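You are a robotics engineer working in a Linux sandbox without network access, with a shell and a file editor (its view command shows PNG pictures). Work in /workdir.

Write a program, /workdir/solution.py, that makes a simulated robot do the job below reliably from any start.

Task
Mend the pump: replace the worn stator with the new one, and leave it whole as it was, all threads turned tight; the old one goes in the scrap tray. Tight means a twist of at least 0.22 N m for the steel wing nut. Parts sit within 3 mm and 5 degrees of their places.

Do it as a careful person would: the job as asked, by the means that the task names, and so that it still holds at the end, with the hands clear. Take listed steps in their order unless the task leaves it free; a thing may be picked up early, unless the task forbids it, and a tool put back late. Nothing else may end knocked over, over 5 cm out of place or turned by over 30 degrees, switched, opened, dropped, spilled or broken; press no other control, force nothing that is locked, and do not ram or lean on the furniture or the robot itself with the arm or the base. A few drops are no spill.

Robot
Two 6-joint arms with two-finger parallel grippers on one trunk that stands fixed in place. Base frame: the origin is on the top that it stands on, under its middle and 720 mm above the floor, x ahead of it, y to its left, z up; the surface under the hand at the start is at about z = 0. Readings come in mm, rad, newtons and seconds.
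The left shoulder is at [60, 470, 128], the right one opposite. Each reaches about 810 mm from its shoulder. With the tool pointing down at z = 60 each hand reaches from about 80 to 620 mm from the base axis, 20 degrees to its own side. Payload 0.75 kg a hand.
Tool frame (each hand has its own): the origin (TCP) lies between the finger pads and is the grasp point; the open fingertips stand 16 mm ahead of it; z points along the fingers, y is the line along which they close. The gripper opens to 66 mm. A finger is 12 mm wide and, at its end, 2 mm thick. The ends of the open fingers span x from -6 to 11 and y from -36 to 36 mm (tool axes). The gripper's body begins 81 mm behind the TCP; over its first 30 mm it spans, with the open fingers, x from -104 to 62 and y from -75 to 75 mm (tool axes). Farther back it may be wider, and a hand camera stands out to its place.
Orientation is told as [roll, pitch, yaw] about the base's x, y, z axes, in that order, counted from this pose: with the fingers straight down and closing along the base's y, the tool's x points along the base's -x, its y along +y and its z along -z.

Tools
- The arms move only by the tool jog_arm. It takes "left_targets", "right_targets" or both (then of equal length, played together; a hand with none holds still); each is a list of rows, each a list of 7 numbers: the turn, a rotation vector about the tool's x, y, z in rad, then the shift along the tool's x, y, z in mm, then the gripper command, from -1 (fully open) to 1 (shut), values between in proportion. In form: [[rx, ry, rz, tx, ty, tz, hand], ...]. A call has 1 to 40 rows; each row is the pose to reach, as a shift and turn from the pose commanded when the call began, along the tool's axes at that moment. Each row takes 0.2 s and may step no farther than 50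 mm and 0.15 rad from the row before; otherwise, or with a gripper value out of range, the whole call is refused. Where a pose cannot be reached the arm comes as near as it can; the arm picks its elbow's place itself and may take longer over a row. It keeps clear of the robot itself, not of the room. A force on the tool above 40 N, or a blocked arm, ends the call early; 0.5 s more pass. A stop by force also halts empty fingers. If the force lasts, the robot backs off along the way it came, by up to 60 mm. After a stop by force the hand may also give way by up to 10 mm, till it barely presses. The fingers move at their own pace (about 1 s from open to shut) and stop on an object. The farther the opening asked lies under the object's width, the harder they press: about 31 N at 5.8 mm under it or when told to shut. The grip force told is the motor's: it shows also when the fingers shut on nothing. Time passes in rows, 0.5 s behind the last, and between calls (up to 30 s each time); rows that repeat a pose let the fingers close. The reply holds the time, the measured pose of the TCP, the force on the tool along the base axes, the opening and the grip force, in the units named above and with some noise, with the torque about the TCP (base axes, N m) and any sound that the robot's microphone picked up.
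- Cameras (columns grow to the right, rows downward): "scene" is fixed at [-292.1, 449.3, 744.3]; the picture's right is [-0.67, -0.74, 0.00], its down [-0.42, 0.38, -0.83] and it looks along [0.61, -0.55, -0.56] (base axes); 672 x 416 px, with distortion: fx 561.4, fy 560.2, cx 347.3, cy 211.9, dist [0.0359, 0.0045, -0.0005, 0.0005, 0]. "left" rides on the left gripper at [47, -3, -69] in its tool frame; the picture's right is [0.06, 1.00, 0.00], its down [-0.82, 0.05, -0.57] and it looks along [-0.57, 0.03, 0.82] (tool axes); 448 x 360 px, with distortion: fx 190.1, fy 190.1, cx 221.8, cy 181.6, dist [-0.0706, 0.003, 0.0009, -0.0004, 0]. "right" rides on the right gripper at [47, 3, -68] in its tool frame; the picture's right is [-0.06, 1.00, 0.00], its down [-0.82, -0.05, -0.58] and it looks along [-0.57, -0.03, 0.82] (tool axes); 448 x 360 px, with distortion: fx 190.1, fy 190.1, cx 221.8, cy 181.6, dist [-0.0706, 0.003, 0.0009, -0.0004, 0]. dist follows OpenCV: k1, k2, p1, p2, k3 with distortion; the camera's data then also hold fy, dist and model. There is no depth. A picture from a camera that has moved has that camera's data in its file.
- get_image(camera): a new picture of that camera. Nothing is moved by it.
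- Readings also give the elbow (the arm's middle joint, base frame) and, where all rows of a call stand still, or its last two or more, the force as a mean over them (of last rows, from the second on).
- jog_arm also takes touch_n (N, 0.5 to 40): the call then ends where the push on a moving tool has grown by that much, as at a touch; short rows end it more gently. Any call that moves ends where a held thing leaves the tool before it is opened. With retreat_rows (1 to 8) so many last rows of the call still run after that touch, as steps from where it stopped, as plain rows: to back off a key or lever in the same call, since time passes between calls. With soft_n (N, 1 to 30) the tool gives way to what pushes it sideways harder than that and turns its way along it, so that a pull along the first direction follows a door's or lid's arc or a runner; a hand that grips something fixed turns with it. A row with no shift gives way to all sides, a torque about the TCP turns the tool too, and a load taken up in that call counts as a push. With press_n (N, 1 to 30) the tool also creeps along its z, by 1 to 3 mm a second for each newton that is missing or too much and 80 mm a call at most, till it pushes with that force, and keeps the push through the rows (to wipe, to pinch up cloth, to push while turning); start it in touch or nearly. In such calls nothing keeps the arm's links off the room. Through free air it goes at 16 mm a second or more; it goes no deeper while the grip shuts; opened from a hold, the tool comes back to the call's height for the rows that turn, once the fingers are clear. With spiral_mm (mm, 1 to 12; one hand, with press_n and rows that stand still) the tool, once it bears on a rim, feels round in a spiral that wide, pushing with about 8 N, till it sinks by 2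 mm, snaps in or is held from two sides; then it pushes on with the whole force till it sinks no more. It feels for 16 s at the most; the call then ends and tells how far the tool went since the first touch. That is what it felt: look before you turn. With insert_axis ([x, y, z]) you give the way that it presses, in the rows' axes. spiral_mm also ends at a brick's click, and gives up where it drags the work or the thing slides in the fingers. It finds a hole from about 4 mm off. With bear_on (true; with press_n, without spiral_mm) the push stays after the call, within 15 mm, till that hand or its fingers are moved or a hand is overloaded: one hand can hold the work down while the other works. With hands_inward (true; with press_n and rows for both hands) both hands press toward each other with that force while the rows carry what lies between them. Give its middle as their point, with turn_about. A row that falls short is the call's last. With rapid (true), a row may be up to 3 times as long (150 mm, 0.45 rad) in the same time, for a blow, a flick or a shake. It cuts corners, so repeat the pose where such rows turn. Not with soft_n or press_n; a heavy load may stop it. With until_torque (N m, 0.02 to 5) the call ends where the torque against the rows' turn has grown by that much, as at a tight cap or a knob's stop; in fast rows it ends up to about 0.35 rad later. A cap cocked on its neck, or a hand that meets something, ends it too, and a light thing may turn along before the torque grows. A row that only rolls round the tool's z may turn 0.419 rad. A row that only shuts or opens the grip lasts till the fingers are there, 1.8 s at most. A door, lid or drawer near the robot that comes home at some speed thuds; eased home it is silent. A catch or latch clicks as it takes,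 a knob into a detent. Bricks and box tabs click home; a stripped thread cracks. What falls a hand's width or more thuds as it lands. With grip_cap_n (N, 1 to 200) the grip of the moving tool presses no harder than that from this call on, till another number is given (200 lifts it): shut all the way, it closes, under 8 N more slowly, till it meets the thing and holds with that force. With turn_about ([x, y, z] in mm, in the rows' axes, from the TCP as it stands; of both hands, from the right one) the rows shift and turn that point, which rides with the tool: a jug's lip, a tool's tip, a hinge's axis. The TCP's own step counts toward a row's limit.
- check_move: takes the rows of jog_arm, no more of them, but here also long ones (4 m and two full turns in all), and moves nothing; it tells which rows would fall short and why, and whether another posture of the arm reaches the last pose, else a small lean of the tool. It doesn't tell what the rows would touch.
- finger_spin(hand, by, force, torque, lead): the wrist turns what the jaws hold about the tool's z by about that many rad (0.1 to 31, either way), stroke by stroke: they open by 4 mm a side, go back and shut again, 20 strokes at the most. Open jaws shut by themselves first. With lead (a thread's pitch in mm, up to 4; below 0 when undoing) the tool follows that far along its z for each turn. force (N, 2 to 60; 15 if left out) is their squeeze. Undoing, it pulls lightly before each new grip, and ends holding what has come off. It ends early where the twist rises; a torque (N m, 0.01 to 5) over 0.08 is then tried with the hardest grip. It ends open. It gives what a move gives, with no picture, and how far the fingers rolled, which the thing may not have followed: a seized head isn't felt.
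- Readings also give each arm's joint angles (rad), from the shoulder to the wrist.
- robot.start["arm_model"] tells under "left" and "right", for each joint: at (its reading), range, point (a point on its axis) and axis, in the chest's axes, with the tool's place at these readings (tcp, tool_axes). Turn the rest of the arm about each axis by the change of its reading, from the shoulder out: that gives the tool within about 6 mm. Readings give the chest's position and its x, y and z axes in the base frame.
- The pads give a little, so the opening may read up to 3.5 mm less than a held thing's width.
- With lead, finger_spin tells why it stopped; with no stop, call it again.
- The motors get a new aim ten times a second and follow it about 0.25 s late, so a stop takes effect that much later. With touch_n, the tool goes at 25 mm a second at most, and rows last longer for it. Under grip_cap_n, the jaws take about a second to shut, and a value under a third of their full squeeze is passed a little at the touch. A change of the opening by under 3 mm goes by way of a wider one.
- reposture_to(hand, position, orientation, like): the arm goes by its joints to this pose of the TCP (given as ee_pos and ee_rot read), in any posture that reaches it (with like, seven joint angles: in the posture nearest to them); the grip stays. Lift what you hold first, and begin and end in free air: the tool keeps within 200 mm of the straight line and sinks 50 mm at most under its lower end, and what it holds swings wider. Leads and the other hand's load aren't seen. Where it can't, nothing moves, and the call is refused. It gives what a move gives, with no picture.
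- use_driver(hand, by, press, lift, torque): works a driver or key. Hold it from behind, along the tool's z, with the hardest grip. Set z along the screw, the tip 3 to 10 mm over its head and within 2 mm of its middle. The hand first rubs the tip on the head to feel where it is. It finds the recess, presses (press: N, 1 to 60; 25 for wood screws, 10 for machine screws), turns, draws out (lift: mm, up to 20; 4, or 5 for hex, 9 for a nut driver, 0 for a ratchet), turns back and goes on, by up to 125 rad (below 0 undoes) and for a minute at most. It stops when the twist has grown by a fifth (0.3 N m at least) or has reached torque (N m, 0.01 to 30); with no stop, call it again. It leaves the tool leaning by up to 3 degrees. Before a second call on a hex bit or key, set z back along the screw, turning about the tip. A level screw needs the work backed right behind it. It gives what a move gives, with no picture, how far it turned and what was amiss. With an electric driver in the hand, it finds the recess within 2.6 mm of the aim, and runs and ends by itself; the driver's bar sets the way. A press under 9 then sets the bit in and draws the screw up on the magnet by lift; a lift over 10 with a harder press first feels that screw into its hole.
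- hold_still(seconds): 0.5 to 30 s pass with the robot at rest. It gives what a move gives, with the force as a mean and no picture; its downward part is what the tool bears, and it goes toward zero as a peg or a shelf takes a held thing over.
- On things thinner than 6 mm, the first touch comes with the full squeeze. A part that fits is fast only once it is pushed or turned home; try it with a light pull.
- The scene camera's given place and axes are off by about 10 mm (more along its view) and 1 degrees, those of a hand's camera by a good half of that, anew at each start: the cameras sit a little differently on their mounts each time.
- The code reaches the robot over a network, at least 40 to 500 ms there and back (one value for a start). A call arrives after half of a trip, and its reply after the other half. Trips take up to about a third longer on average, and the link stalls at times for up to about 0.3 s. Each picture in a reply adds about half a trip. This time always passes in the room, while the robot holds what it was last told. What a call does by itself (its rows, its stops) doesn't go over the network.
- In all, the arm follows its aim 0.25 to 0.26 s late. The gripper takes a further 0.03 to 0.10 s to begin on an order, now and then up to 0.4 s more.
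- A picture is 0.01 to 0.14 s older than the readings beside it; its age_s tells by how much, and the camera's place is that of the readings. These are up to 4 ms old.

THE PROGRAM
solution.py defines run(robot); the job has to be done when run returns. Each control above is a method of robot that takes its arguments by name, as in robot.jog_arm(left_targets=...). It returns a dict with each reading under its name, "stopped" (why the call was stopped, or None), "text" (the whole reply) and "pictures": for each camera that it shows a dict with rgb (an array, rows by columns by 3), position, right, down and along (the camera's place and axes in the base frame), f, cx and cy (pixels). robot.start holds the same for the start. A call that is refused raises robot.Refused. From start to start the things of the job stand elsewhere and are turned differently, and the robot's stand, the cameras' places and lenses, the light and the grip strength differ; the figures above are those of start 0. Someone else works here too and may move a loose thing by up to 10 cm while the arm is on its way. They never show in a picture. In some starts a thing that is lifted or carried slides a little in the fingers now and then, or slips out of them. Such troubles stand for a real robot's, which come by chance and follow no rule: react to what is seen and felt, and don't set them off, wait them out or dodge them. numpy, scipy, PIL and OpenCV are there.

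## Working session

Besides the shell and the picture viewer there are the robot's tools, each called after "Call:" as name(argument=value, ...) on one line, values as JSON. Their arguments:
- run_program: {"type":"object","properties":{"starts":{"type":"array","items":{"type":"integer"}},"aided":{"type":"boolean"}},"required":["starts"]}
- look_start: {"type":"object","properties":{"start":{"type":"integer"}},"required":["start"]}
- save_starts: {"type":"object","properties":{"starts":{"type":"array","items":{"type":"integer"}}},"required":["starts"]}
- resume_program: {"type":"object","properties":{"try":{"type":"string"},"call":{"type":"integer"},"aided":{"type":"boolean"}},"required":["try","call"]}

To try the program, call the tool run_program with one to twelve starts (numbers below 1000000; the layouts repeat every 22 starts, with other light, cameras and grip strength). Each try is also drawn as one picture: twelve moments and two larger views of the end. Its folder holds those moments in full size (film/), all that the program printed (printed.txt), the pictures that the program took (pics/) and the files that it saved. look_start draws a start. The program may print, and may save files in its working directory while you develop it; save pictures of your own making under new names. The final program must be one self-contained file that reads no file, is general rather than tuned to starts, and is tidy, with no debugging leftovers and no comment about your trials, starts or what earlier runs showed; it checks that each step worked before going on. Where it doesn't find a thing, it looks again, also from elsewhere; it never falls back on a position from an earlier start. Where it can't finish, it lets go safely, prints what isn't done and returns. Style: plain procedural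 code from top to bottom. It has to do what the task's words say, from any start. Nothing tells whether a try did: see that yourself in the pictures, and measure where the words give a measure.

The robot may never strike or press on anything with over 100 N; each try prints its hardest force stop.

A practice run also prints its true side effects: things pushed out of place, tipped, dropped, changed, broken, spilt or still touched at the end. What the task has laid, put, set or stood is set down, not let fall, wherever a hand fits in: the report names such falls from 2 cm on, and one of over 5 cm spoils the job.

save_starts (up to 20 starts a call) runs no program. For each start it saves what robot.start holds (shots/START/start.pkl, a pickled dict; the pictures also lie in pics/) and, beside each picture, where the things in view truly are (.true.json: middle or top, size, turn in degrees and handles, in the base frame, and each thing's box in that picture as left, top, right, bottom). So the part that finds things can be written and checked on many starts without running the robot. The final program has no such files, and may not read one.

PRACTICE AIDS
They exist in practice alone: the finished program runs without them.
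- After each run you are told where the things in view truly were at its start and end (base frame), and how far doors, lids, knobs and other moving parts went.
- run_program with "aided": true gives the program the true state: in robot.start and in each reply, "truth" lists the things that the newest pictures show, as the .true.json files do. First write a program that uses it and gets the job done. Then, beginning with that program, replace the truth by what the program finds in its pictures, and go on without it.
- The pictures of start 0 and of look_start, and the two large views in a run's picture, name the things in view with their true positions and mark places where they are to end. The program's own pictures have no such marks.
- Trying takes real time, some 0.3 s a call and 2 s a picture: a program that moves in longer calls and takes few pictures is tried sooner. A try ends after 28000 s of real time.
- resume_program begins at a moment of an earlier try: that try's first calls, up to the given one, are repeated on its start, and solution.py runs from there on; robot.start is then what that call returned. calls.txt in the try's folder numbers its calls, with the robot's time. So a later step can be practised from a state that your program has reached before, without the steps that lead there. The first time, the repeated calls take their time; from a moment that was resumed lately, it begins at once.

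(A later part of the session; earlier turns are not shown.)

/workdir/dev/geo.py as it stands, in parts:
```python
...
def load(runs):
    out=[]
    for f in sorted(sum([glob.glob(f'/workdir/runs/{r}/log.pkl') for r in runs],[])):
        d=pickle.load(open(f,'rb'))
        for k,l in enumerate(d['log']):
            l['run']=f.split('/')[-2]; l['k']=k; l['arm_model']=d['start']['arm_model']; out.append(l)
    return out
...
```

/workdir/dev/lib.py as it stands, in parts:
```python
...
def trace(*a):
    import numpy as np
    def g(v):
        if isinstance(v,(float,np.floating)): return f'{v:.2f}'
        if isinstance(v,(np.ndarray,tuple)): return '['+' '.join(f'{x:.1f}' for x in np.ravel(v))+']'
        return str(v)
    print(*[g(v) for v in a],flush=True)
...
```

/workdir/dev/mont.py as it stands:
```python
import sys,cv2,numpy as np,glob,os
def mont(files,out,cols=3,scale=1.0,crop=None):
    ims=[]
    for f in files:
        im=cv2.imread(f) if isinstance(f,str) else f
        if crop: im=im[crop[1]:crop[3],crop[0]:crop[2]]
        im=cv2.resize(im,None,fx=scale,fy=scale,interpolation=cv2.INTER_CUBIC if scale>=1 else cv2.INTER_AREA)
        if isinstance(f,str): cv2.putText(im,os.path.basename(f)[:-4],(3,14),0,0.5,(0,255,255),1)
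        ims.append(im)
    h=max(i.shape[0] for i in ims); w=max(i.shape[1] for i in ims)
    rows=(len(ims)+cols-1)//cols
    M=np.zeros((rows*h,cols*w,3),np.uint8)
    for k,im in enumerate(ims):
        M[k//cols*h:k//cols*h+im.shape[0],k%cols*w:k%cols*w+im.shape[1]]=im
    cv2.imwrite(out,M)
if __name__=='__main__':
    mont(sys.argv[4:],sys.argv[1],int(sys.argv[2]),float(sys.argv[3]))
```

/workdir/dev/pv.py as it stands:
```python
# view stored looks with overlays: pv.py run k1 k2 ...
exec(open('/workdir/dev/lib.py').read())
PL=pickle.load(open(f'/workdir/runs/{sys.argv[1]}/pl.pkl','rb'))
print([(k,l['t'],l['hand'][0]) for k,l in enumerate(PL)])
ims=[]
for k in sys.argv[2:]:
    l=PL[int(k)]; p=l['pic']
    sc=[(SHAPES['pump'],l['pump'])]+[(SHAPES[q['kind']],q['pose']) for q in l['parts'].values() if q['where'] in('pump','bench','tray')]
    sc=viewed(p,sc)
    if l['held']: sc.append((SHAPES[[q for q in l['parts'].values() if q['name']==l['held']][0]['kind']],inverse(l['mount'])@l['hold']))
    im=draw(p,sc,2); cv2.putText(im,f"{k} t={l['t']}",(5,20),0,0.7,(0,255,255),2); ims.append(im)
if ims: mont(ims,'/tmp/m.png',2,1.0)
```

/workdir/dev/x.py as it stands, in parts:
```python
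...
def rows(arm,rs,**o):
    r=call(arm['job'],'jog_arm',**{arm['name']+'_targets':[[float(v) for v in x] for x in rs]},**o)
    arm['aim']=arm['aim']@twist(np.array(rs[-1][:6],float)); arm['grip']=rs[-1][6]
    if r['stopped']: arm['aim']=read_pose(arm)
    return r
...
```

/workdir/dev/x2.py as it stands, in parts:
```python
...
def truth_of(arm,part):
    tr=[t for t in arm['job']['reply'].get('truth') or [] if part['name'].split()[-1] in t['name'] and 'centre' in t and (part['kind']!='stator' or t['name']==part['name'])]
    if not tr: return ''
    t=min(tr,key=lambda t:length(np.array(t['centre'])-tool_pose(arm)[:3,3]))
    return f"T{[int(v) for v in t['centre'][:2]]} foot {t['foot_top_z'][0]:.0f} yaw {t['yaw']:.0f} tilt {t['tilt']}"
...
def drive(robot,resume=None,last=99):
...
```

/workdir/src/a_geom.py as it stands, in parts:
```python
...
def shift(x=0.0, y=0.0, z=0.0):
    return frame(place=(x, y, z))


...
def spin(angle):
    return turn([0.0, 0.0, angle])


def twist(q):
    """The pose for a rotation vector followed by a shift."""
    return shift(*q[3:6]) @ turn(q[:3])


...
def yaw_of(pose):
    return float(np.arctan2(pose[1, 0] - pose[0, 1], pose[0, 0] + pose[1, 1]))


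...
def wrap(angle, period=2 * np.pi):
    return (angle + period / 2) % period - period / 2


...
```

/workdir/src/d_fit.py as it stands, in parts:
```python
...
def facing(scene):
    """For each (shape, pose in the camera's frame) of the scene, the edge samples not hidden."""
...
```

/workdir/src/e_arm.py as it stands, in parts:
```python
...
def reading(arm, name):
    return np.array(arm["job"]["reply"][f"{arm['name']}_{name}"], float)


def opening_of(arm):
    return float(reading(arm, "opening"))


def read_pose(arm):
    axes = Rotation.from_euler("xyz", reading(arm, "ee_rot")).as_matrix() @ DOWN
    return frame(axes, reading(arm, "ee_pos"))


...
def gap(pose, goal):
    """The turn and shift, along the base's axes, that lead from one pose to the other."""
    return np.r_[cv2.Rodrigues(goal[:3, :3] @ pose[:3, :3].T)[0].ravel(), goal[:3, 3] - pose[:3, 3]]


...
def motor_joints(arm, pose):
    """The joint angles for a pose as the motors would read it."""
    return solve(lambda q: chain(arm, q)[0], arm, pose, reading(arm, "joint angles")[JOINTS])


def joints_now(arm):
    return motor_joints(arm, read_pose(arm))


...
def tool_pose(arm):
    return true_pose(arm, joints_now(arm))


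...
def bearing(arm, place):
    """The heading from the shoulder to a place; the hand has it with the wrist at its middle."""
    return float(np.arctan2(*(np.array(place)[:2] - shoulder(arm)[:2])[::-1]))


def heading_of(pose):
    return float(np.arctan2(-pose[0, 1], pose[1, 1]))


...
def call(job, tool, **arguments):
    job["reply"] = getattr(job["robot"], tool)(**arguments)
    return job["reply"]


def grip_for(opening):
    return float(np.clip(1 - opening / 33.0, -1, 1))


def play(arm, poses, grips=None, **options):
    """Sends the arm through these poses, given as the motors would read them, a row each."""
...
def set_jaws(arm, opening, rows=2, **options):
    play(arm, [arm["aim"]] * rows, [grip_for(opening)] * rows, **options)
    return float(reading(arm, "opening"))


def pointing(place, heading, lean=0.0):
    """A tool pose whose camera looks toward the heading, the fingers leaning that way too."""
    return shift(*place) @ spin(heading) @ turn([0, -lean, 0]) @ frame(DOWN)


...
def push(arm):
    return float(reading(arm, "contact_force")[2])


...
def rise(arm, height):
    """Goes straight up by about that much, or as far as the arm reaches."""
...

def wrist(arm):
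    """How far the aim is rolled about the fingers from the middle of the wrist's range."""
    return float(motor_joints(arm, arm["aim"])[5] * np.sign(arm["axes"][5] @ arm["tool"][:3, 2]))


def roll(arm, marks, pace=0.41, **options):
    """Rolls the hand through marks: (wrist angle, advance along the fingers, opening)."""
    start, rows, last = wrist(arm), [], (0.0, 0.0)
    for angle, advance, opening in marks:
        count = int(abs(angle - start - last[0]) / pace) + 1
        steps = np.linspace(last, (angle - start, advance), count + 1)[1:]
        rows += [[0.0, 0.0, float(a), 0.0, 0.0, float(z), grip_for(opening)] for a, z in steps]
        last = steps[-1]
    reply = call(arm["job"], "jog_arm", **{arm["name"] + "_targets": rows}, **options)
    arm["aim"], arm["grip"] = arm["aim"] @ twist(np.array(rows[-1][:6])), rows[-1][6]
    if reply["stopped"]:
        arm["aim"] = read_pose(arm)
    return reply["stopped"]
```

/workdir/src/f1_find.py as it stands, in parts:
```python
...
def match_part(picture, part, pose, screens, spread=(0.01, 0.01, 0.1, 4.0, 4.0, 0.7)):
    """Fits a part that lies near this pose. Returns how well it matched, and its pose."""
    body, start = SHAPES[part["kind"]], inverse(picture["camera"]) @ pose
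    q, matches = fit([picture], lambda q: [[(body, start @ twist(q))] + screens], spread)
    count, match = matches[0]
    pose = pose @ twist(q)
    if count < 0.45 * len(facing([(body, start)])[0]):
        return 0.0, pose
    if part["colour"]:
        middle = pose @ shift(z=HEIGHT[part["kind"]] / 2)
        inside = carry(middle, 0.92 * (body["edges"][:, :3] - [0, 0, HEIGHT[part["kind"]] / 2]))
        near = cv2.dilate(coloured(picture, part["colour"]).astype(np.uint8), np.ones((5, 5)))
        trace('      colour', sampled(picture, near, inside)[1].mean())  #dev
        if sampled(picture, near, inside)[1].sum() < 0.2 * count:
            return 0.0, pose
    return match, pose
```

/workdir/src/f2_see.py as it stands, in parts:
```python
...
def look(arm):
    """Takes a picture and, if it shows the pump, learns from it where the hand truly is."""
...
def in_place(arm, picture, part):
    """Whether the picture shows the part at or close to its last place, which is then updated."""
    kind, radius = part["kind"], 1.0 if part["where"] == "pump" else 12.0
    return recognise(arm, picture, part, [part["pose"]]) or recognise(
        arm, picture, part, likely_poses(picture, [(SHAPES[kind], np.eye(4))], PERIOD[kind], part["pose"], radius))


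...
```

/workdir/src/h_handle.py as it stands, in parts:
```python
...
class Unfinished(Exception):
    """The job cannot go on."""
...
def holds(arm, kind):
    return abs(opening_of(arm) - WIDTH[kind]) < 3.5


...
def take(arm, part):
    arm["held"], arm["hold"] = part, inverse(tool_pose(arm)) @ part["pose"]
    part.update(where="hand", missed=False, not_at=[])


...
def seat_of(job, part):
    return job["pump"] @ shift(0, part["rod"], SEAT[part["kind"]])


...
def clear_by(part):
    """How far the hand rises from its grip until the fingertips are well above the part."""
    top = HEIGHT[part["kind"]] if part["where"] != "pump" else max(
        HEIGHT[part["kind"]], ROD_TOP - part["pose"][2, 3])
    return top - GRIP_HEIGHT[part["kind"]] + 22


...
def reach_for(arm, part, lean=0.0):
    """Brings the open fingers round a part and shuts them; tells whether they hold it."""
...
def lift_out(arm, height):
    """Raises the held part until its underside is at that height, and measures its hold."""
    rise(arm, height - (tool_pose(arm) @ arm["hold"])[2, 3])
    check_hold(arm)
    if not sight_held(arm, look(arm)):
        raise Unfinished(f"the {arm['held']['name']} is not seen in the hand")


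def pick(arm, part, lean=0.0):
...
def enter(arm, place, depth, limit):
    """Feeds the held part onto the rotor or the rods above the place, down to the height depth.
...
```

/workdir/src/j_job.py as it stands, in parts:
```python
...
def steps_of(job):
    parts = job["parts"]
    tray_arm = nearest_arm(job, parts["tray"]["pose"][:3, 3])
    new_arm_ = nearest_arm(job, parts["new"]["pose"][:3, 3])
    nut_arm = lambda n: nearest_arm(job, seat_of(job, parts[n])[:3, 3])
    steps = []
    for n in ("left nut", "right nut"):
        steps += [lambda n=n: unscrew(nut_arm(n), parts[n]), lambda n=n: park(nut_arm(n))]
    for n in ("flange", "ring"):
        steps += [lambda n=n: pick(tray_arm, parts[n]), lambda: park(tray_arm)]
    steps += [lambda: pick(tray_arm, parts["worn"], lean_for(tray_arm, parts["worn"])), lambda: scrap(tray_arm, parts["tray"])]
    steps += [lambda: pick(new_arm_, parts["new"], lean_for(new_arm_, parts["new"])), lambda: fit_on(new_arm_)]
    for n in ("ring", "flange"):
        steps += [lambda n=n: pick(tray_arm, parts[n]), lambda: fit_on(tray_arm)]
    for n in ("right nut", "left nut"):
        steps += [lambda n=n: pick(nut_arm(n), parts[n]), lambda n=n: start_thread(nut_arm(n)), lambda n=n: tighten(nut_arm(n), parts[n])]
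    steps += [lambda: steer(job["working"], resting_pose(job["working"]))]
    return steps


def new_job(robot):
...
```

```bash
cd /workdir; ls runs/020_start2 runs/020_start2/film; grep -n -v "lower \|colour\|stroke" runs/020_start0/printed.txt | sed -n 1,135p | cut -c1-170
```

```text
runs/020_start2:
calls.txt
film
film.png
pics
pl.pkl
printed.txt
solution.py
state_0.pkl
state_1.pkl
state_10.pkl
state_11.pkl
state_12.pkl
state_13.pkl
state_14.pkl
state_15.pkl
state_16.pkl
state_17.pkl
state_18.pkl
state_19.pkl
state_2.pkl
state_20.pkl
state_3.pkl
state_4.pkl
state_5.pkl
state_6.pkl
state_7.pkl
state_8.pkl
state_9.pkl

runs/020_start2/film:
00_0s.png
01_40s.png
02_87s.png
03_151s.png
04_216s.png
05_313s.png
06_444s.png
07_609s.png
08_831s.png
09_974s.png
10_1143s.png
11_1292s.png
1:mount left 0.96 [47.1 -3.9 -67.0]
2:mount right 0.98 [40.1 -1.5 -58.1]
3:pump [0, 1, 2] [274.7 3.4 0.0] 0.37
4:    travel left [232.7 301.6 298.3] [195.4 176.1 265.0] head -65.36 room 140.16
5:    look left True 0.80 [-0.9 -0.2 0.0] [-3.4 2.7 0.5]
7:    recognise new stator 1 0.83 [367.2 203.9 -0.1] 0.00
10:    recognise scrap tray 2 0.74 [217.1 -246.5 0.2] 59.29
11:    travel left [192.4 181.0 271.9] [129.2 39.9 265.0] head -14.08 room 15.50
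12:    look left False 0.81 [0.2 -0.3 0.2] [0.3 -2.7 -4.6]
13:    travel left [130.3 39.3 265.1] [342.7 137.1 265.0] head -116.98 room 19.95
14:    look left False 0.83 [0.1 -0.0 0.3] [-1.9 2.4 -3.4]
15:    travel left [337.6 141.1 266.5] [228.5 103.3 265.0] head -65.20 room 89.20
16:    look left False 0.82 [0.0 0.1 -0.0] [0.9 -0.3 0.6]
17:    travel left [231.5 101.3 267.3] [230.3 300.1 298.0] head -68.75 room 90.79
18:    travel right [229.9 -301.1 296.0] [196.5 -169.8 265.0] head 65.70 room 140.32
19:    look right True 0.83 [-0.2 0.0 -0.0] [-0.6 -1.1 2.3]
20:    travel right [194.3 -175.7 271.9] [344.6 -129.3 265.0] head 117.80 room 108.87
21:    look right False 0.88 [-0.5 0.2 -0.1] [-1.6 1.6 -1.3]
22:    travel right [340.1 -128.2 268.4] [129.7 -35.3 265.0] head 14.93 room 14.90
23:    look right False 0.83 [0.1 -0.2 -0.0] [-0.6 0.6 0.4]
24:    travel right [129.1 -36.4 269.3] [230.7 -97.4 265.0] head 66.43 room 13.33
25:    look right False 0.86 [-0.1 0.1 0.0] [0.1 -0.1 -0.4]
26:STEP 0 time 77.70
27:    travel right [230.8 -94.8 265.8] [229.9 -299.9 298.0] head 68.75 room 89.57
28:    travel left [228.8 300.4 302.6] [274.3 65.4 209.5] head -89.63 room 29.12
29:    look left False 0.81 [0.0 -0.0 -0.0] [-0.5 0.1 -0.6]
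30:    recognise left wing nut 1 0.78 [274.2 65.4 140.0] 0.63
34:    look left False 0.79 [0.0 -0.0 -0.1] [-0.2 -0.3 -0.5]
35:    recognise left wing nut 1 0.70 [274.2 65.4 140.0] 0.78
45:    at grip [2.3 0.7] T[277, 62] foot 140 yaw -90 tilt 0
57:      tug 4 0.01 -6.80 13.70
58:      tug 7 -0.11 -9.60 13.70
60:      tug 4 -0.01 -7.20 13.80
61:      tug 7 0.09 -11.10 13.80
63:      tug 4 0.39 -1.00 13.70
64:      tug 7 3.15 -1.60 13.70
65:      tug 10 6.07 -0.80 13.70
66:    look left False 0.81 [0.1 0.1 -0.1] [-1.7 -0.5 0.4]
67:    held left wing nut False 0.33 [-1.0 0.2 20.1] [0.1 -0.1 -1.8] at [273.4 67.5 171.2]
68:    held left wing nut True 0.79 [-0.1 -0.3 18.4] [-0.1 -0.3 -24.0] at [272.8 66.7 172.9]
69:STEP 1 time 187.80
70:    travel left [272.7 66.5 191.3] [272.7 66.5 220.0] [154.6 62.7 220.0] [154.6 62.7 58.4] head -95.58 room 22.08
71:    look left too little of the pump
72:    held left wing nut False 0.78 [0.1 -0.1 18.1] [-0.1 0.1 0.4] at [157.4 62.5 50.4]
80:    set down 0.13 T[154, 56] foot 0 yaw -120 tilt 1
81:    look left too little of the pump
82:    recognise left wing nut 1 0.75 [152.7 61.8 -0.0] -29.98
83:STEP 2 time 211.10
84:    travel left [159.3 61.3 61.5] [159.3 61.3 100.0] [230.3 300.1 298.0] [230.3 300.1 298.0] head -68.75 room 18.59
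85:    travel right [227.7 -301.2 301.4] [275.1 -58.6 209.5] head 90.37 room 29.16
86:    look right False 0.84 [0.0 -0.0 0.1] [-0.6 0.1 0.1]
87:    recognise right wing nut 1 0.80 [275.0 -58.6 140.0] 0.50
93:    look right False 0.83 [-0.1 0.0 0.1] [0.1 0.3 -0.1]
94:    recognise right wing nut 1 0.82 [275.0 -58.6 139.9] 0.48
100:    at grip [1.1 -0.9] T[277, -62] foot 140 yaw -90 tilt 0
112:      tug 4 0.00 -10.10 13.90
114:      tug 4 0.01 -7.20 13.90
115:      tug 7 0.11 -11.50 13.90
117:      tug 4 2.66 -0.70 13.90
118:      tug 7 3.38 -0.70 13.90
119:      tug 10 5.60 -1.20 13.90
120:    look right False 0.82 [0.1 0.0 -0.1] [0.2 0.1 0.5]
121:    held right wing nut False 0.34 [-0.0 -0.4 21.9] [0.0 0.0 -2.5] at [273.5 -62.5 170.7]
122:    held right wing nut True 0.85 [-2.1 -0.3 19.0] [-1.4 -0.6 -24.7] at [271.8 -63.5 173.7]
123:STEP 3 time 317.80
124:    travel right [274.0 -62.4 192.6] [274.0 -62.4 220.0] [394.6 -57.9 218.3] [394.6 -57.9 59.0] head 85.06 room 22.51
125:    look right too little of the pump
126:    held right wing nut False 0.91 [-2.2 -0.1 19.2] [-0.8 -0.4 0.2] at [395.7 -52.7 50.2]
135:    set down 0.45 T[396, -60] foot 0 yaw -120 tilt 0
136:    look right too little of the pump
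137:    recognise right wing nut 1 0.84 [394.7 -56.2 0.6] 150.73
138:STEP 4 time 343.80
139:    travel right [400.2 -58.0 64.5] [400.2 -58.0 215.7] [277.7 3.4 232.4] [277.7 3.4 225.5] head 0.37 room 23.29
140:    look right False 0.81 [0.0 -0.1 -0.1] [-1.3 -0.9 0.0]
141:    recognise outlet flange 1 0.76 [274.7 3.4 127.8] 0.35
145:    look right False 0.83 [-0.0 -0.1 0.0] [0.1 -0.1 -0.1]
146:    recognise outlet flange 1 0.79 [274.6 3.4 127.8] 0.31
159:    at grip [1.9 0.7] T[277, 0] foot 128 yaw -90 tilt 0
160:    look right False 0.83 [-0.1 0.2 -0.1] [1.0 0.8 0.0]
161:    held outlet flange False 0.84 [1.9 0.4 42.5] [0.4 -0.1 0.1] at [273.8 1.3 164.9]
162:STEP 5 time 373.10
163:    travel right [276.2 1.3 207.4] [276.2 1.3 230.7] [395.5 -149.5 260.0] [395.5 -149.5 82.5] head 90.50 room 16.17
164:    look right too little of the pump
165:    held outlet flange False 0.79 [2.0 0.3 42.6] [-0.1 0.1 -0.1] at [395.9 -151.8 47.2]
172:    set down 0.84 T[395, -156] foot 0 yaw 0 tilt 0
173:    look right False 0.85 [-0.3 0.1 0.2] [-0.6 0.4 -0.7]
174:    recognise outlet flange 1 0.78 [394.0 -151.7 -0.2] 90.70
175:STEP 6 time 395.30
176:    travel right [393.9 -148.4 93.1] [393.9 -148.4 140.0] [400.4 -105.8 140.0] [276.1 6.0 197.1] [276.1 6.0 197.1] head 60.37 room 26.17
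177:    look right False 0.89 [-0.0 -0.1 -0.0] [-0.3 0.1 0.0]
179:    recognise seal ring 1 0.91 [274.6 3.3 116.1] 0.37
183:    look right False 0.89 [0.1 0.0 0.1] [0.1 -0.5 -0.2]
185:    recognise seal ring 1 0.91 [274.6 3.2 116.2] 0.37
192:    at grip [0.9 -1.7] T[277, 0] foot 116 yaw -90 tilt 0
193:    look right False 0.88 [-0.0 -0.0 0.1] [-0.2 0.3 -0.3]
194:    held seal ring False 0.89 [1.3 -0.0 22.3] [0.1 0.1 0.0] at [274.9 2.7 146.9]
195:STEP 7 time 417.10
196:    travel right [275.5 3.9 169.3] [275.5 3.9 180.0] [142.9 -56.0 180.0] [142.9 -56.0 62.3] head 90.21 room 24.34
197:    look right too little of the pump
198:    held seal ring False 0.87 [1.3 -0.0 22.4] [0.2 -0.2 0.0] at [145.3 -55.8 48.8]
206:    set down -0.46 T[143, -59] foot 0 yaw -60 tilt 0
207:    look right too little of the pump
209:    recognise seal ring 1 0.97 [142.4 -57.6 -0.1] 30.43
210:STEP 8 time 435.40
211:    travel right [142.3 -54.5 47.3] [142.3 -54.5 140.0] [275.2 4.4 197.3] [275.2 4.4 197.3] head 60.37 room 18.24
212:    look right False 0.88 [0.2 0.0 0.0] [0.1 -0.5 0.1]
213:    recognise worn stator 1 0.90 [274.7 3.3 44.0] 0.37
217:    look right False 0.89 [-0.0 -0.0 -0.1] [0.1 0.0 0.1]
218:    recognise worn stator 1 0.92 [274.7 3.3 44.1] 0.37
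228:    at grip [0.7 0.9] T[277, 0] foot 44 yaw -90 tilt 0
229:    look right False 0.92 [-0.0 0.0 -0.0] [0.2 -0.1 -0.3]
230:    held worn stator False 0.90 [7.4 -0.1 72.9] [0.8 -0.6 0.0] at [273.8 3.1 153.8]
231:STEP 9 time 463.00
232:    travel right [273.3 2.0 227.1] [273.3 2.0 260.0] [217.8 -245.3 260.0] [217.8 -245.3 157.5] head 59.55 room 29.88
233:    look right False 0.82 [-0.1 0.0 0.1] [0.6 1.7 0.6]
234:    held worn stator False 0.94 [7.5 -0.1 72.9] [-0.0 0.1 -0.0] at [216.7 -246.2 91.2]
235:    recognise scrap tray 1 0.00 False False
236:    recognise scrap tray 3 0.00 False False
237:    recognise scrap tray 4 0.00 False False
238:    travel right [217.3 -245.0 164.5] [206.0 -263.1 250.0] head 56.33 room 50.93
239:    look right False 0.82 [0.1 0.0 0.2] [1.6 -0.3 -0.8]
242:    recognise scrap tray 2 0.78 [216.1 -252.2 -0.1] 60.31
243:    travel right [206.1 -264.8 247.8] [216.9 -250.9 157.2] head 60.57 room 44.00
244:    look right False 0.82 [-0.1 0.1 0.0] [-0.3 0.8 0.7]
245:    held worn stator False 0.95 [7.4 -0.1 72.9] [0.0 -0.0 0.0] at [214.3 -251.1 91.0]
246:    recognise scrap tray 1 0.00 False False
247:    recognise scrap tray 3 0.00 False False
248:    recognise scrap tray 4 0.00 False False
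249:    travel right [214.6 -250.3 164.3] [204.9 -268.8 250.0] head 55.93 room 50.84
250:    look right False 0.83 [0.0 -0.0 0.1] [1.0 -0.5 -1.0]
253:    recognise scrap tray 2 0.45 [210.4 -263.1 -0.1] -27.27
254:    travel right [204.1 -269.5 247.6] [227.5 -268.6 250.0] head 124.71 room 132.32
255:    look right too little of the pump
258:    recognise scrap tray 2 0.90 [220.3 -245.3 -0.3] 59.95
259:    travel right [224.4 -272.5 251.4] [221.0 -244.0 157.0] head 60.20 room 44.00
```

```bash
cd /workdir; grep -n " 675\.\| 674\.\| 67[0-9]\." runs/020_start2/calls.txt | cut -c1-200; cat dev/mock.py | head -120
```

```text
355:355 670.4 s jog_arm
356:356 671.6 s jog_arm
357:357 672.8 s jog_arm
358:358 674.0 s jog_arm
359:359 675.1 s jog_arm
360:360 675.4 s get_image
361:361 677.6 s jog_arm
# kinematic stand-in for checking the planner and the code paths (no pictures, no contacts)
import os; os.environ['OPENBLAS_NUM_THREADS']='1'
exec(open('/workdir/dev/x2.py').read())
import time
class Robot:
    class Refused(Exception): pass
    def __init__(s,start): s.start=start; s.r={k:v for k,v in start.items() if k!='pictures'}; s.r['stopped']=None; s.r['text']=''; s.calls=0
    def jog_arm(s,left_targets=None,right_targets=None,**o):
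        rows=left_targets or right_targets; arm=s.job['arms'][0 if left_targets else 1]; n=arm['name']; s.calls+=1
        prev=np.zeros(6); assert len(rows)<=40
        for r in rows:
            d=untwist(inverse(twist(prev))@twist(np.array(r[:6]))); pure=abs(r[0])+abs(r[1])<1e-9
            assert length(d[3:])<=50 and length(d[:3])<=(0.419 if pure else 0.15),(d,)
            prev=np.array(r[:6])
            q=motor_joints(arm,arm['aim']@twist(prev)); T=chain(arm,q)[0]
            s.r[n+'_joint angles']=[q[0],q[1],0,*q[2:]]; s.job['reply']=s.r
            miss=length(gap(T,arm['aim']@twist(prev))[3:])
            if miss>2 or abs(q[5])>2.97 or q[2]<0.2: print('!! reach',n,miss,q)
        s.r[n+'_ee_pos']=T[:3,3]; s.r[n+'_ee_rot']=Rotation.from_matrix(T[:3,:3]@DOWN.T).as_euler('xyz')
        s.r[n+'_opening']=max(33*(1-rows[-1][6]),s.width); s.r['time_s']+=0.2*len(rows)+0.8
        s.r[n+'_contact_force']=[0,0,0]; s.r[n+'_wrist_torque']=[0,0,0.5]
        return s.r
def run_mock(s):
    global look,in_place,sight_held,recognise,reach_for,lower,held_fast
    d=pickle.load(open(f'/workdir/shots/{s}/start.pkl','rb')); R=Robot(d); job=new_job(R); R.job=job; R.width=0
    tr={e['name']:e for c in('scene','left','right') for e in json.load(open(f'/workdir/shots/{s}/pics/000_{c}.true.json'))['things']}
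    job['pump']=shift(*tr['worn stator']['centre'][:2])
    for p in lying(job,'pump'): p['pose']=seat_of(job,p)
    job['parts']['new'].update(pose=shift(*tr['new stator']['centre'][:2]),where='bench')
    job['parts']['tray'].update(pose=shift(*(tr['scrap tray'].get('top') or tr['scrap tray']['centre'])[:2])@spin(np.radians(tr['scrap tray']['yaw'])),where='bench')
    for a in job['arms']: move(a,resting_pose(a))
    print('=== start',s,'pump',job['pump'][:2,3],'new',job['parts']['new']['pose'][:2,3],'tray',job['parts']['tray']['pose'][:2,3])
    global CUR; CUR=R
    for k,step in enumerate(steps_of(job)):
        t=time.time(); trace('STEP',k,job['reply']['time_s']); step(); trace('   cpu',time.time()-t)
    print('total',job['reply']['time_s'],R.calls)
_reach=reach_for; _lower=lower
look=lambda arm:None
in_place=lambda *a:True; sight_held=lambda *a:True; recognise=lambda *a:True
def reach_for(arm,part,lean=0.0):
    CUR.width=WIDTH[part['kind']]; ok=_reach(arm,part,lean)
    trace('  GRIP',part['name'],arm['name'],part['pose'][:3,3],'head',np.degrees(heading_of(tool_pose(arm))),'lean',lean,'wrist',wrist(arm),'room',room([tool_pose(arm)],hand_points(APPROACH[part['kind']]),blocks(arm['job'],part))[0],'slack',slack(arm,tool_pose(arm)))
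    return ok
def lower(arm,goal,limit=6,beyond=-1): return _lower(arm,goal)
held_fast=lambda arm:arm['held'] is not None
_trace=trace
def trace(*a):
    if not str(a[0]).startswith(('      ','    stroke','    tst','    at','    seated','    enter','    set')): _trace(*a)
for s in sys.argv[1:]: run_mock(int(s))
```

```bash
cd /workdir; cat > src/i_nuts.py <<'E'
# ---------------------------------------------------------------- the wing nuts
# The fingers hold a nut by its hub, with the wings between them, and turn it by half turns.

LEAD = 1.25 / (2 * np.pi)   # how far a nut travels for each radian
THREAD_END = 147.5          # the height of a nut's underside where it leaves the thread
STROKE_OPENING = 46.0       # wide enough to pass the wings, narrow enough to pass the spigot
STROKE_END = 2.7
LAG = 0.42                  # how far a nut turns in the fingers until its wings bear on them
TIGHT = 0.45                # the twist to be read: the 0.22 N m asked, the wrist's friction and a margin


def fingertip_height(arm):
    return tool_pose(arm)[2, 3] - FINGERTIP[2]


def twist_of(arm):
    return float(reading(arm, "wrist_torque")[2])


def regrip(arm, start, height):
    """The marks that open, roll back to start and shut on the hub of a nut at that height."""
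    sink = 0.6 * np.clip(fingertip_height(arm) - GRIP_HEIGHT["nut"] - height, -3, 3)
    return [(wrist(arm), 0, STROKE_OPENING)] + [(start, sink, STROKE_OPENING)] * 3 + [(start, sink, 0)], sink


def on_rod(arm, nut, height, lag):
    """The pose of a nut at that height on its rod, with its wings between the fingers."""
    return shift(*seat_of(arm["job"], nut)[:2, 3], height) @ spin(heading_of(tool_pose(arm)) + np.pi / 2 + lag)


def held_fast(arm):
    """Pulls lightly at the gripped nut; tells whether the thread holds it."""
    start, aim = fingertip_height(arm), arm["aim"]
    for pull in range(4, 41, 3):
        play(arm, [shift(z=pull) @ aim] * 2)
        trace('      tug', pull, fingertip_height(arm) - start, push(arm), opening_of(arm))  #dev
        if push(arm) < -8:
            play(arm, [shift(z=pull - 8) @ aim] * 2)
            return True
        if fingertip_height(arm) > start + 4.5:
            break
    return False


def unscrew(arm, nut):
    """Undoes a nut and lifts it off its rod."""
    for _ in range(4):
        if not reach_for(arm, nut):
            continue
        height, end = nut["pose"][2, 3], max(wrist(arm) - 2.0, -2.9)
        roll(arm, [(end, 0, 0)])
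        for _ in range(18):
            trace('    stroke', height, fingertip_height(arm), opening_of(arm), reading(arm, 'contact_force'), reading(arm, 'wrist_torque')[2] * 10, truth_of(arm, nut))  #dev
            if not holds(arm, "nut") or (height > THREAD_END - 1.5 and not held_fast(arm)):
                break
            marks, sink = regrip(arm, end + np.pi, height)
            roll(arm, marks + [(end, sink - np.pi * LEAD, 0)])
            height += np.pi * LEAD
        nut["pose"] = on_rod(arm, nut, THREAD_END, -LAG)
        take(arm, nut)
        arm["hold"][:3, 3] = [0, 0, FINGERTIP[2] + GRIP_HEIGHT["nut"]]
        return lift_out(arm, ROD_TOP + 20)
    raise Unfinished(f"the {nut['name']} could not be undone")


def start_thread(arm):
    """Sets the held nut on its rod and turns it until the thread holds it."""
    job, nut = arm["job"], arm["held"]
    rod = seat_of(job, nut)
    for _ in range(4):
        heading = bearing(arm, rod[:3, 3]) + 0.9
        place = shift(*rod[:3, 3]) @ spin(yaw_of(pointing([0, 0, 0], heading) @ arm["hold"]))
        if not enter(arm, place, THREAD_END, 7.0):
            break
        travelled = (STROKE_END - wrist(arm)) * LEAD
        roll(arm, [(STROKE_END, travelled, 0)], pace=0.3)
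        if held_fast(arm):
            nut["pose"] = on_rod(arm, nut, THREAD_END - travelled, 0.0)
            nut["where"], arm["held"] = "pump", None
            return
        rise(arm, 20)
    raise Unfinished(f"the {nut['name']} does not take the thread")


def screw_down(arm, nut, height, pace):
    """Turns the gripped nut down to that height; tells whether the twist rose on the way."""
    while nut["pose"][2, 3] > height + 0.02:
        if wrist(arm) > STROKE_END - 0.3:
            roll(arm, regrip(arm, wrist(arm) - np.pi, nut["pose"][2, 3])[0])
        start = wrist(arm)
        angle = min(STROKE_END - start, (nut["pose"][2, 3] - height) / LEAD, 39 * pace)
        stopped = roll(arm, [(start + angle, angle * LEAD, 0)], pace, until_torque=0.22)
        nut["pose"] = on_rod(arm, nut, nut["pose"][2, 3] - (wrist(arm) - start) * LEAD, LAG)
        trace('    tstroke', nut['pose'][2, 3], wrist(arm), fingertip_height(arm), opening_of(arm), reading(arm, 'contact_force'), twist_of(arm), stopped, gap(read_pose(arm), arm['aim']) * [57, 57, 57, 1, 1, 1], truth_of(arm, nut))  #dev
        if stopped:
            trace(arm['job']['reply']['text'])  #dev
            return True
    return False


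def tighten(arm, nut):
    """Turns the gripped nut until it is tight. Returns how far it had to go."""
    start = nut["pose"][2, 3]
    for _ in range(8):
        if not screw_down(arm, nut, SEAT["nut"] - 2.5, 0.08):
            break
        for _ in range(6):
            trace('    tight', wrist(arm), twist_of(arm), opening_of(arm), reading(arm, 'contact_force'), gap(read_pose(arm), arm['aim']) * [57, 57, 57, 1, 1, 1], truth_of(arm, nut))  #dev
            if twist_of(arm) > TIGHT:
                return start - nut["pose"][2, 3]
            roll(arm, [(wrist(arm) + 0.035, 0, 0)])
    raise Unfinished(f"the {nut['name']} does not get tight")


def leave_nut(arm, nut):
    set_jaws(arm, APPROACH["nut"], rows=1)
    rise(arm, clear_by(nut))
    in_place(arm, look(arm), nut)
    trace('    left', nut['pose'][:3, 3], np.degrees(yaw_of(nut['pose'])), gap(read_pose(arm), arm['aim']) * [57, 57, 57, 1, 1, 1], truth_of(arm, nut))  #dev
E
python3 - <<'E'
def sub(f,a,b):
    s=open(f).read(); assert a in s,(f,a); open(f,'w').write(s.replace(a,b))
sub('/workdir/src/j_job.py','''    for n in ("right nut", "left nut"):
        steps += [lambda n=n: pick(nut_arm(n), parts[n]), lambda n=n: start_thread(nut_arm(n)), lambda n=n: tighten(nut_arm(n), parts[n])]
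''','''    for n in ("right nut", "left nut"):
        steps += [lambda n=n: pick(nut_arm(n), parts[n]), lambda n=n: start_thread(nut_arm(n)),
                  lambda n=n: (screw_down(nut_arm(n), parts[n], SEAT["nut"] + 0.4, 0.41), n == "left nut" and tighten(nut_arm(n), parts[n]), leave_nut(nut_arm(n), parts[n]))]
    for n in ("right nut", "left nut", "right nut"):
        steps += [lambda n=n: (reach_for(nut_arm(n), parts[n]), tighten(nut_arm(n), parts[n]), leave_nut(nut_arm(n), parts[n]))]
''')
sub('/workdir/src/e_arm.py','''    arm["aim"], arm["grip"] = arm["aim"] @ twist(np.array(rows[-1][:6])), rows[-1][6]
    if reply["stopped"]:
        arm["aim"] = read_pose(arm)
    return''','''    reached = np.array(rows[-1][:6])
    if reply["stopped"] and "torque" in reply["stopped"]:
        reached *= wrap(joints_now(arm)[5] * np.sign(arm["axes"][5] @ arm["tool"][:3, 2]) - start + 2.0 - np.pi) / reached[2] + (np.pi - 2.0) / reached[2]
    arm["aim"], arm["grip"] = arm["aim"] @ twist(reached), rows[-1][6]
    if reply["stopped"] and "torque" not in reply["stopped"]:
        arm["aim"] = read_pose(arm)
    return''')
sub('/workdir/src/f1_find.py','''count < 0.45 * len(facing([(body, start)])[0])''','''count < min(0.45 * len(facing([(body, start)])[0]), 50)''')
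E
cat > solution.py <<'E'
exec(open('/workdir/dev/x2.py').read())
def run(robot):
    drive(robot,resume=('/workdir/runs/020_start2/state_16.pkl',16))
E
python3 - <<'E'
exec(open('/workdir/dev/lib.py').read())
j=pickle.load(open('/workdir/runs/020_start2/state_16.pkl','rb'))
for a in j['arms']: print(np.sign(a["axes"][5] @ a["tool"][:3, 2]))
E
```

```text
-1.0
1.0
```

```bash
cd /workdir; python3 - <<'E'
import re
f='/workdir/src/e_arm.py'; s=open(f).read()
i=s.index('def wrist(arm)')
s=s[:i]+'''def wrist(arm, pose=None):
    """How far a pose, or else the aim, is rolled about the fingers from the wrist's middle."""
    joints = motor_joints(arm, arm["aim"] if pose is None else pose)
    return float(joints[5] * np.sign(arm["axes"][5] @ arm["tool"][:3, 2]))


def roll(arm, marks, pace=0.41, **options):
    """Rolls the hand through marks: (wrist angle, advance along the fingers, opening)."""
    start, rows, last = wrist(arm), [], (0.0, 0.0)
    for angle, advance, opening in marks:
        count = int(abs(angle - start - last[0]) / pace) + 1
        steps = np.linspace(last, (angle - start, advance), count + 1)[1:]
        rows += [[0.0, 0.0, float(a), 0.0, 0.0, float(z), grip_for(opening)] for a, z in steps]
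        last = steps[-1]
    reply = call(arm["job"], "jog_arm", **{arm["name"] + "_targets": rows}, **options)
    reached = np.array(rows[-1][:6])
    if reply["stopped"] and "until_torque" in options:
        reached *= (wrist(arm, read_pose(arm)) - start) / reached[2]
    arm["aim"], arm["grip"] = arm["aim"] @ twist(reached), rows[-1][6]
    if reply["stopped"] and "until_torque" not in options:
        arm["aim"] = read_pose(arm)
    return reply["stopped"]
'''
open(f,'w').write(s)
E
grep -rhi "stopped\|blocked" runs/*/printed.txt | cut -c1-220 | sort | uniq -c | sort -rn | head -20; python3 -c "exec(open('dev/lib.py').read())"
```

```text
      2 dict_keys(['stopped', 'text', 'time_s', 'left_ee_pos', 'left_ee_rot', 'left_contact_force', 'left_wrist_torque', 'left_opening', 'left_grip_force', 'left_joint angles', 'left_elbow', 'right_ee_pos', 'right_ee_rot', 'righ
      1 {'stopped': None, 'time_s': 54.3, 'left_ee_pos': [256.8, 301.7, 298.8], 'left_ee_rot': [-0.007, 0.0, 0.002], 'left_contact_force': [-0.1, -1.2, -0.2], 'left_mean force': [0.36, -0.21, 0.49], 'left_wrist_torque': [-0.02, 
      1 turn1 96.8 stopped in row 2 (right hand): the held thing left the tool; the commanded pose is now the measured one pos [273.7, -59.8, 179.4] aim-read [1.7, -3.1, 3.8] J7 -0.428 op 0.1 F [0.8, 1.3, 0.9] T 0.01 [([277.0, -
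      1 stopped in row 14 (right hand): the force on the tool changed by as much as was asked; the commanded pose now lies on the row's line, as far along as the tool got
      1 dict_keys(['stopped', 'text', 'time_s', 'left_ee_pos', 'left_ee_rot', 'left_contact_force', 'left_mean force', 'left_wrist_torque', 'left_opening', 'left_grip_force', 'left_joint angles', 'left_elbow', 'right_ee_pos', 'r
      1 dict_keys(['stopped', 'text', 'taken', 'truth', 'pictures'])
      1 68 245.2 ['heard: thud', 'fingers rolled: -10.123', 'strokes: 4', 'stopped: the grip shut on nothing'] the grip shut on nothing 0.0 [276.6, -58.6, 173.4] 0.501 [([277.0, 62.0, 151.0], -90.0, 0), ([288.0, -112.0, 8.0], -1
      1  pull 153.6 stopped in row 4 (right hand): the held thing left the tool; the commanded pose is now the measured one pos [277.8, -64.4, 183.5] aim-read [0.0, 0.0, 0.0] J7 3.058 op 0.0 F [0.7, 1.9, 1.3] T -0.01 ([277.0, -6
      1  back 149.2 stopped in row 4 (right hand): the arm was blocked; the commanded pose is now the measured one pos [275.3, -61.7, 167.6] aim-read [0.0, 0.0, 0.0] J7 -0.984 op 23.2 F [-0.6, -1.6, 0.9] T -0.81 ([277.0, -62.0, 
```

Call:
resume_program(try="020_start2", call=360, aided=true)

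```text
start 2: the program ran to its end; ended at 824 s after 81 calls; force stops 0; side effects: pump nut is still touched; picture: runs/021_start2/film.png
truly, at the start (base frame, mm): new stator middle [167.0, 153.0, 36.0], turned -101.0 degrees; pump outlet flange middle [277.0, -50.0, 153.0], turned -90.0 degrees; steel wing nut middle [277.0, 12.0, 151.0], turned -90.0 degrees; steel wing nut middle [277.0, -112.0, 151.0], turned -90.0 degrees; worn stator middle [277.0, -50.0, 80.0], turned -90.0 degrees; scrap tray top [315.0, -291.0, 4.0], turned -54.0 degrees; mould partition middle [328.0, 479.0, 29.0], turned -90.0 degrees; mould partition middle [328.0, 437.0, 29.0], turned -90.0 degrees; mould partition middle [328.0, 521.0, 29.0], turned -90.0 degrees; mould partition middle [242.0, 479.0, 29.0], turned -90.0 degrees; mould partition middle [242.0, 437.0, 29.0], turned -90.0 degrees; mould partition middle [242.0, 521.0, 29.0], turned -90.0 degrees; mould partition middle [328.0, 563.0, 29.0], turned -90.0 degrees; mould partition middle [242.0, 563.0, 29.0], turned -90.0 degrees; mould yoke middle [325.0, 375.0, 9.0], turned -90.0 degrees; scrap tray middle [315.0, -291.0, 20.0], turned -54.0 degrees
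truly, at the end (base frame, mm): new stator middle [277.0, -50.0, 80.0], turned -85.0 degrees; pump outlet flange middle [278.0, -51.0, 154.0], turned -90.0 degrees; steel wing nut middle [156.0, 10.0, 44.0], turned -135.0 degrees; steel wing nut middle [277.0, -112.0, 152.0], turned 71.0 degrees; worn stator middle [318.0, -292.0, 40.0], turned -114.0 degrees; scrap tray middle [315.0, -291.0, 20.0], turned -54.0 degrees; mould yoke middle [325.0, 319.0, 9.0], turned -90.0 degrees; mould yoke middle [325.0, 375.0, 9.0], turned -90.0 degrees; pump leaflet middle [583.0, -421.0, 133.0], turned -93.0 degrees; mould partition middle [242.0, 437.0, 29.0], turned -90.0 degrees
ke 142.41 2.70 146.20 13.90 [2.0 4.7 0.3] 0.05 None [-0.3 0.3 -0.8 -0.3 -2.9 1.3] T[277, -112] foot 142 yaw -71 tilt 0
    tstroke 141.79 2.70 145.73 13.90 [1.0 1.6 2.4] 0.08 None [0.1 0.1 -0.4 -0.2 -1.6 1.0] T[277, -112] foot 142 yaw 109 tilt 0
    tstroke 141.16 2.70 145.23 13.90 [1.1 1.8 -0.7] 0.11 None [0.1 0.2 -0.8 -0.1 -1.7 0.6] T[277, -112] foot 141 yaw -71 tilt 0
    tstroke 140.54 2.70 144.02 13.90 [3.6 3.1 0.2] 0.10 None [-0.0 0.2 -1.0 0.1 -2.1 0.9] T[277, -112] foot 141 yaw 110 tilt 0
    tstroke 140.40 0.24 144.02 13.90 [1.0 1.3 -0.1] 0.06 None [0.2 0.1 -0.9 0.3 -0.8 0.8] T[277, -112] foot 140 yaw 71 tilt 0
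    look right False 0.83 [0.1 0.0 0.0] [0.3 -0.2 0.0]
    recognise right wing nut 1 0.81 [274.2 -109.9 140.4] 160.66
    left [274.2 -109.9 140.4] 160.66 [1.0 -0.5 0.2 0.4 1.2 9.7] T[277, -112] foot 140 yaw 71 tilt 0
STEP 19 time 797.00
    travel right [273.3 -111.3 208.6] [229.9 -300.0 298.0] head 68.75 room 26.96
    travel left [230.0 299.1 303.9] [154.8 11.8 69.3] head -119.87 room 18.19
    look left too little of the pump
    recognise left wing nut 1 0.70 [154.9 12.9 -0.2] -29.78
      lower [3.1 9.6] F [-0.1 1.4 -0.6] borne -1.10
      lower [2.0 6.0] F [-0.2 -0.5 0.6] borne 0.65
      lower [0.9 3.9] F [0.0 -0.4 0.7] borne 0.20
      lower [1.0 0.8] F [-0.1 -1.6 1.1] borne 0.55
    look left too little of the pump
    recognise left wing nut 1 0.65 [154.8 12.4 -0.1] -29.31
      lower [0.9 16.8] F [-0.4 -0.7 1.8] borne 0.70
      lower [1.1 9.1] F [-0.8 0.2 1.2] borne -0.25
      lower [0.8 4.0] F [0.4 0.2 1.1] borne -0.10
      lower [0.6 2.2] F [-0.2 0.5 0.1] borne -1.05
      lower [2.5 -1.5] F [-1.4 1.7 1.1] borne 0.00
    at grip [2.5 -1.5] T[158, 12] foot 0 yaw -120 tilt 0
    look left too little of the pump
    held left wing nut False 0.35 [-3.5 1.8 20.0] [0.1 -0.5 0.5] at [155.2 10.9 31.6]
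    held left wing nut True 0.52 [-12.3 0.2 24.8] [-18.2 -2.0 -15.3] at [149.5 4.1 26.7]
Traceback (most recent call last):
  File "<string>", line 27, in drive
  File "/workdir/src/j_job.py", line 90, in <lambda>
    steps += [lambda n=n: pick(nut_arm(n), parts[n]), lambda n=n: start_thread(nut_arm(n)),
                          ~~~~^^^^^^^^^^^^^^^^^^^^^^
  File "/workdir/src/h_handle.py", line 139, in pick
    return lift_out(arm, height)
  File "/workdir/src/h_handle.py", line 131, in lift_out
    raise Unfinished(f"the {arm['held']['name']} is not seen in the hand")
<run_path>.Unfinished: the left wing nut is not seen in the hand
```

```bash
cd /workdir; head -c 5000 runs/021_start2/printed.txt | cut -c1-150 | tail -45; python3 dev/pv.py 021_start2 -4 -3 -2 -1 | tail -1 | cut -c1-300; python3 - <<'E'
exec(open('/workdir/dev/lib.py').read())
PL=pickle.load(open(f'/workdir/runs/021_start2/pl.pkl','rb'))
ims=[cv2.resize(l['pic']['rgb'][60:300,100:340,::-1],None,fx=3,fy=3,interpolation=cv2.INTER_CUBIC) for l in PL[-2:]]
cv2.imwrite('/tmp/n.png',np.hstack(ims))
E
```

```text
      lower [0.9 -0.4] F [-0.7 -2.0 10.3] borne 9.15
    enter [0.0 0.0] 147.09 [0.9 -0.4] T[277, -112] foot 147 yaw -69 tilt 0
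      tug 4 -0.01 1.90 14.80
      tug 7 0.10 -2.50 14.80
      tug 10 0.11 -5.40 14.80
      tug 13 0.11 -9.30 14.80
STEP 18 time 720.70
    tstroke 146.16 2.70 147.91 14.80 [0.2 2.1 -0.5] 0.06 None [-0.3 0.3 -0.9 -0.1 -1.8 -0.7] T[277, -112] foot 146 yaw -93 tilt 0
    tstroke 145.54 2.70 147.11 14.80 [2.6 4.5 0.4] 0.05 None [-0.3 0.3 -0.7 -0.0 -2.2 0.6] T[277, -112] foot 146 yaw 90 tilt 0
    tstroke 144.91 2.70 147.02 13.90 [3.2 7.0 -0.8] 0.04 None [-0.4 0.6 -1.0 -0.3 -3.4 1.2] T[277, -112] foot 145 yaw -73 tilt 0
    tstroke 144.29 2.70 146.89 13.90 [2.6 4.8 0.4] 0.07 None [-0.3 0.3 -0.6 -0.2 -2.8 1.5] T[277, -112] foot 144 yaw 108 tilt 0
    tstroke 143.66 2.70 146.48 13.90 [2.8 5.2 -0.1] 0.07 None [-0.4 0.3 -0.8 -0.1 -3.2 1.8] T[277, -112] foot 144 yaw -71 tilt 0
    tstroke 143.04 2.70 146.42 13.90 [2.2 2.9 0.1] 0.09 None [-0.1 0.3 -1.0 -0.1 -2.3 1.7] T[277, -112] foot 143 yaw 109 tilt 0
    tstroke 142.41 2.70 146.20 13.90 [2.0 4.7 0.3] 0.05 None [-0.3 0.3 -0.8 -0.3 -2.9 1.3] T[277, -112] foot 142 yaw -71 tilt 0
    tstroke 141.79 2.70 145.73 13.90 [1.0 1.6 2.4] 0.08 None [0.1 0.1 -0.4 -0.2 -1.6 1.0] T[277, -112] foot 142 yaw 109 tilt 0
    tstroke 141.16 2.70 145.23 13.90 [1.1 1.8 -0.7] 0.11 None [0.1 0.2 -0.8 -0.1 -1.7 0.6] T[277, -112] foot 141 yaw -71 tilt 0
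    tstroke 140.54 2.70 144.02 13.90 [3.6 3.1 0.2] 0.10 None [-0.0 0.2 -1.0 0.1 -2.1 0.9] T[277, -112] foot 141 yaw 110 tilt 0
    tstroke 140.40 0.24 144.02 13.90 [1.0 1.3 -0.1] 0.06 None [0.2 0.1 -0.9 0.3 -0.8 0.8] T[277, -112] foot 140 yaw 71 tilt 0
    look right False 0.83 [0.1 0.0 0.0] [0.3 -0.2 0.0]
    recognise right wing nut 1 0.81 [274.2 -109.9 140.4] 160.66
    left [274.2 -109.9 140.4] 160.66 [1.0 -0.5 0.2 0.4 1.2 9.7] T[277, -112] foot 140 yaw 71 tilt 0
STEP 19 time 797.00
    travel right [273.3 -111.3 208.6] [229.9 -300.0 298.0] head 68.75 room 26.96
    travel left [230.0 299.1 303.9] [154.8 11.8 69.3] head -119.87 room 18.19
    look left too little of the pump
    recognise left wing nut 1 0.70 [154.9 12.9 -0.2] -29.78
      lower [3.1 9.6] F [-0.1 1.4 -0.6] borne -1.10
      lower [2.0 6.0] F [-0.2 -0.5 0.6] borne 0.65
      lower [0.9 3.9] F [0.0 -0.4 0.7] borne 0.20
      lower [1.0 0.8] F [-0.1 -1.6 1.1] borne 0.55
    look left too little of the pump
    recognise left wing nut 1 0.65 [154.8 12.4 -0.1] -29.31
      lower [0.9 16.8] F [-0.4 -0.7 1.8] borne 0.70
      lower [1.1 9.1] F [-0.8 0.2 1.2] borne -0.25
      lower [0.8 4.0] F [0.4 0.2 1.1] borne -0.10
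      lower [0.6 2.2] F [-0.2 0.5 0.1] borne -1.05
      lower [2.5 -1.5] F [-1.4 1.7 1.1] borne 0.00
    at grip [2.5 -1.5] T[158, 12] foot 0 yaw -120 tilt 0
    look left too little of the pump
    held left wing nut False 0.35 [-3.5 1.8 20.0] [0.1 -0.5 0.5] at [155.2 10.9 31.6]
    held left wing nut True 0.52 [-12.3 0.2 24.8] [-18.2 -2.0 -15.3] at [149.5 4.1 26.7]
Traceback (most recent call last):
  File "<string>", line 27, in drive
  File "/workdir/src/j_job.py", line 90, in <lambda>
    steps += [lambda n=n: p
[(0, 678.2, 'r'), (1, 683.5, 'r'), (2, 693.8, 'r'), (3, 700.2, 'r'), (4, 705.6, 'r'), (5, 797.0, 'r'), (6, 807.9, 'l'), (7, 812.9, 'l'), (8, 823.6, 'l')]
```

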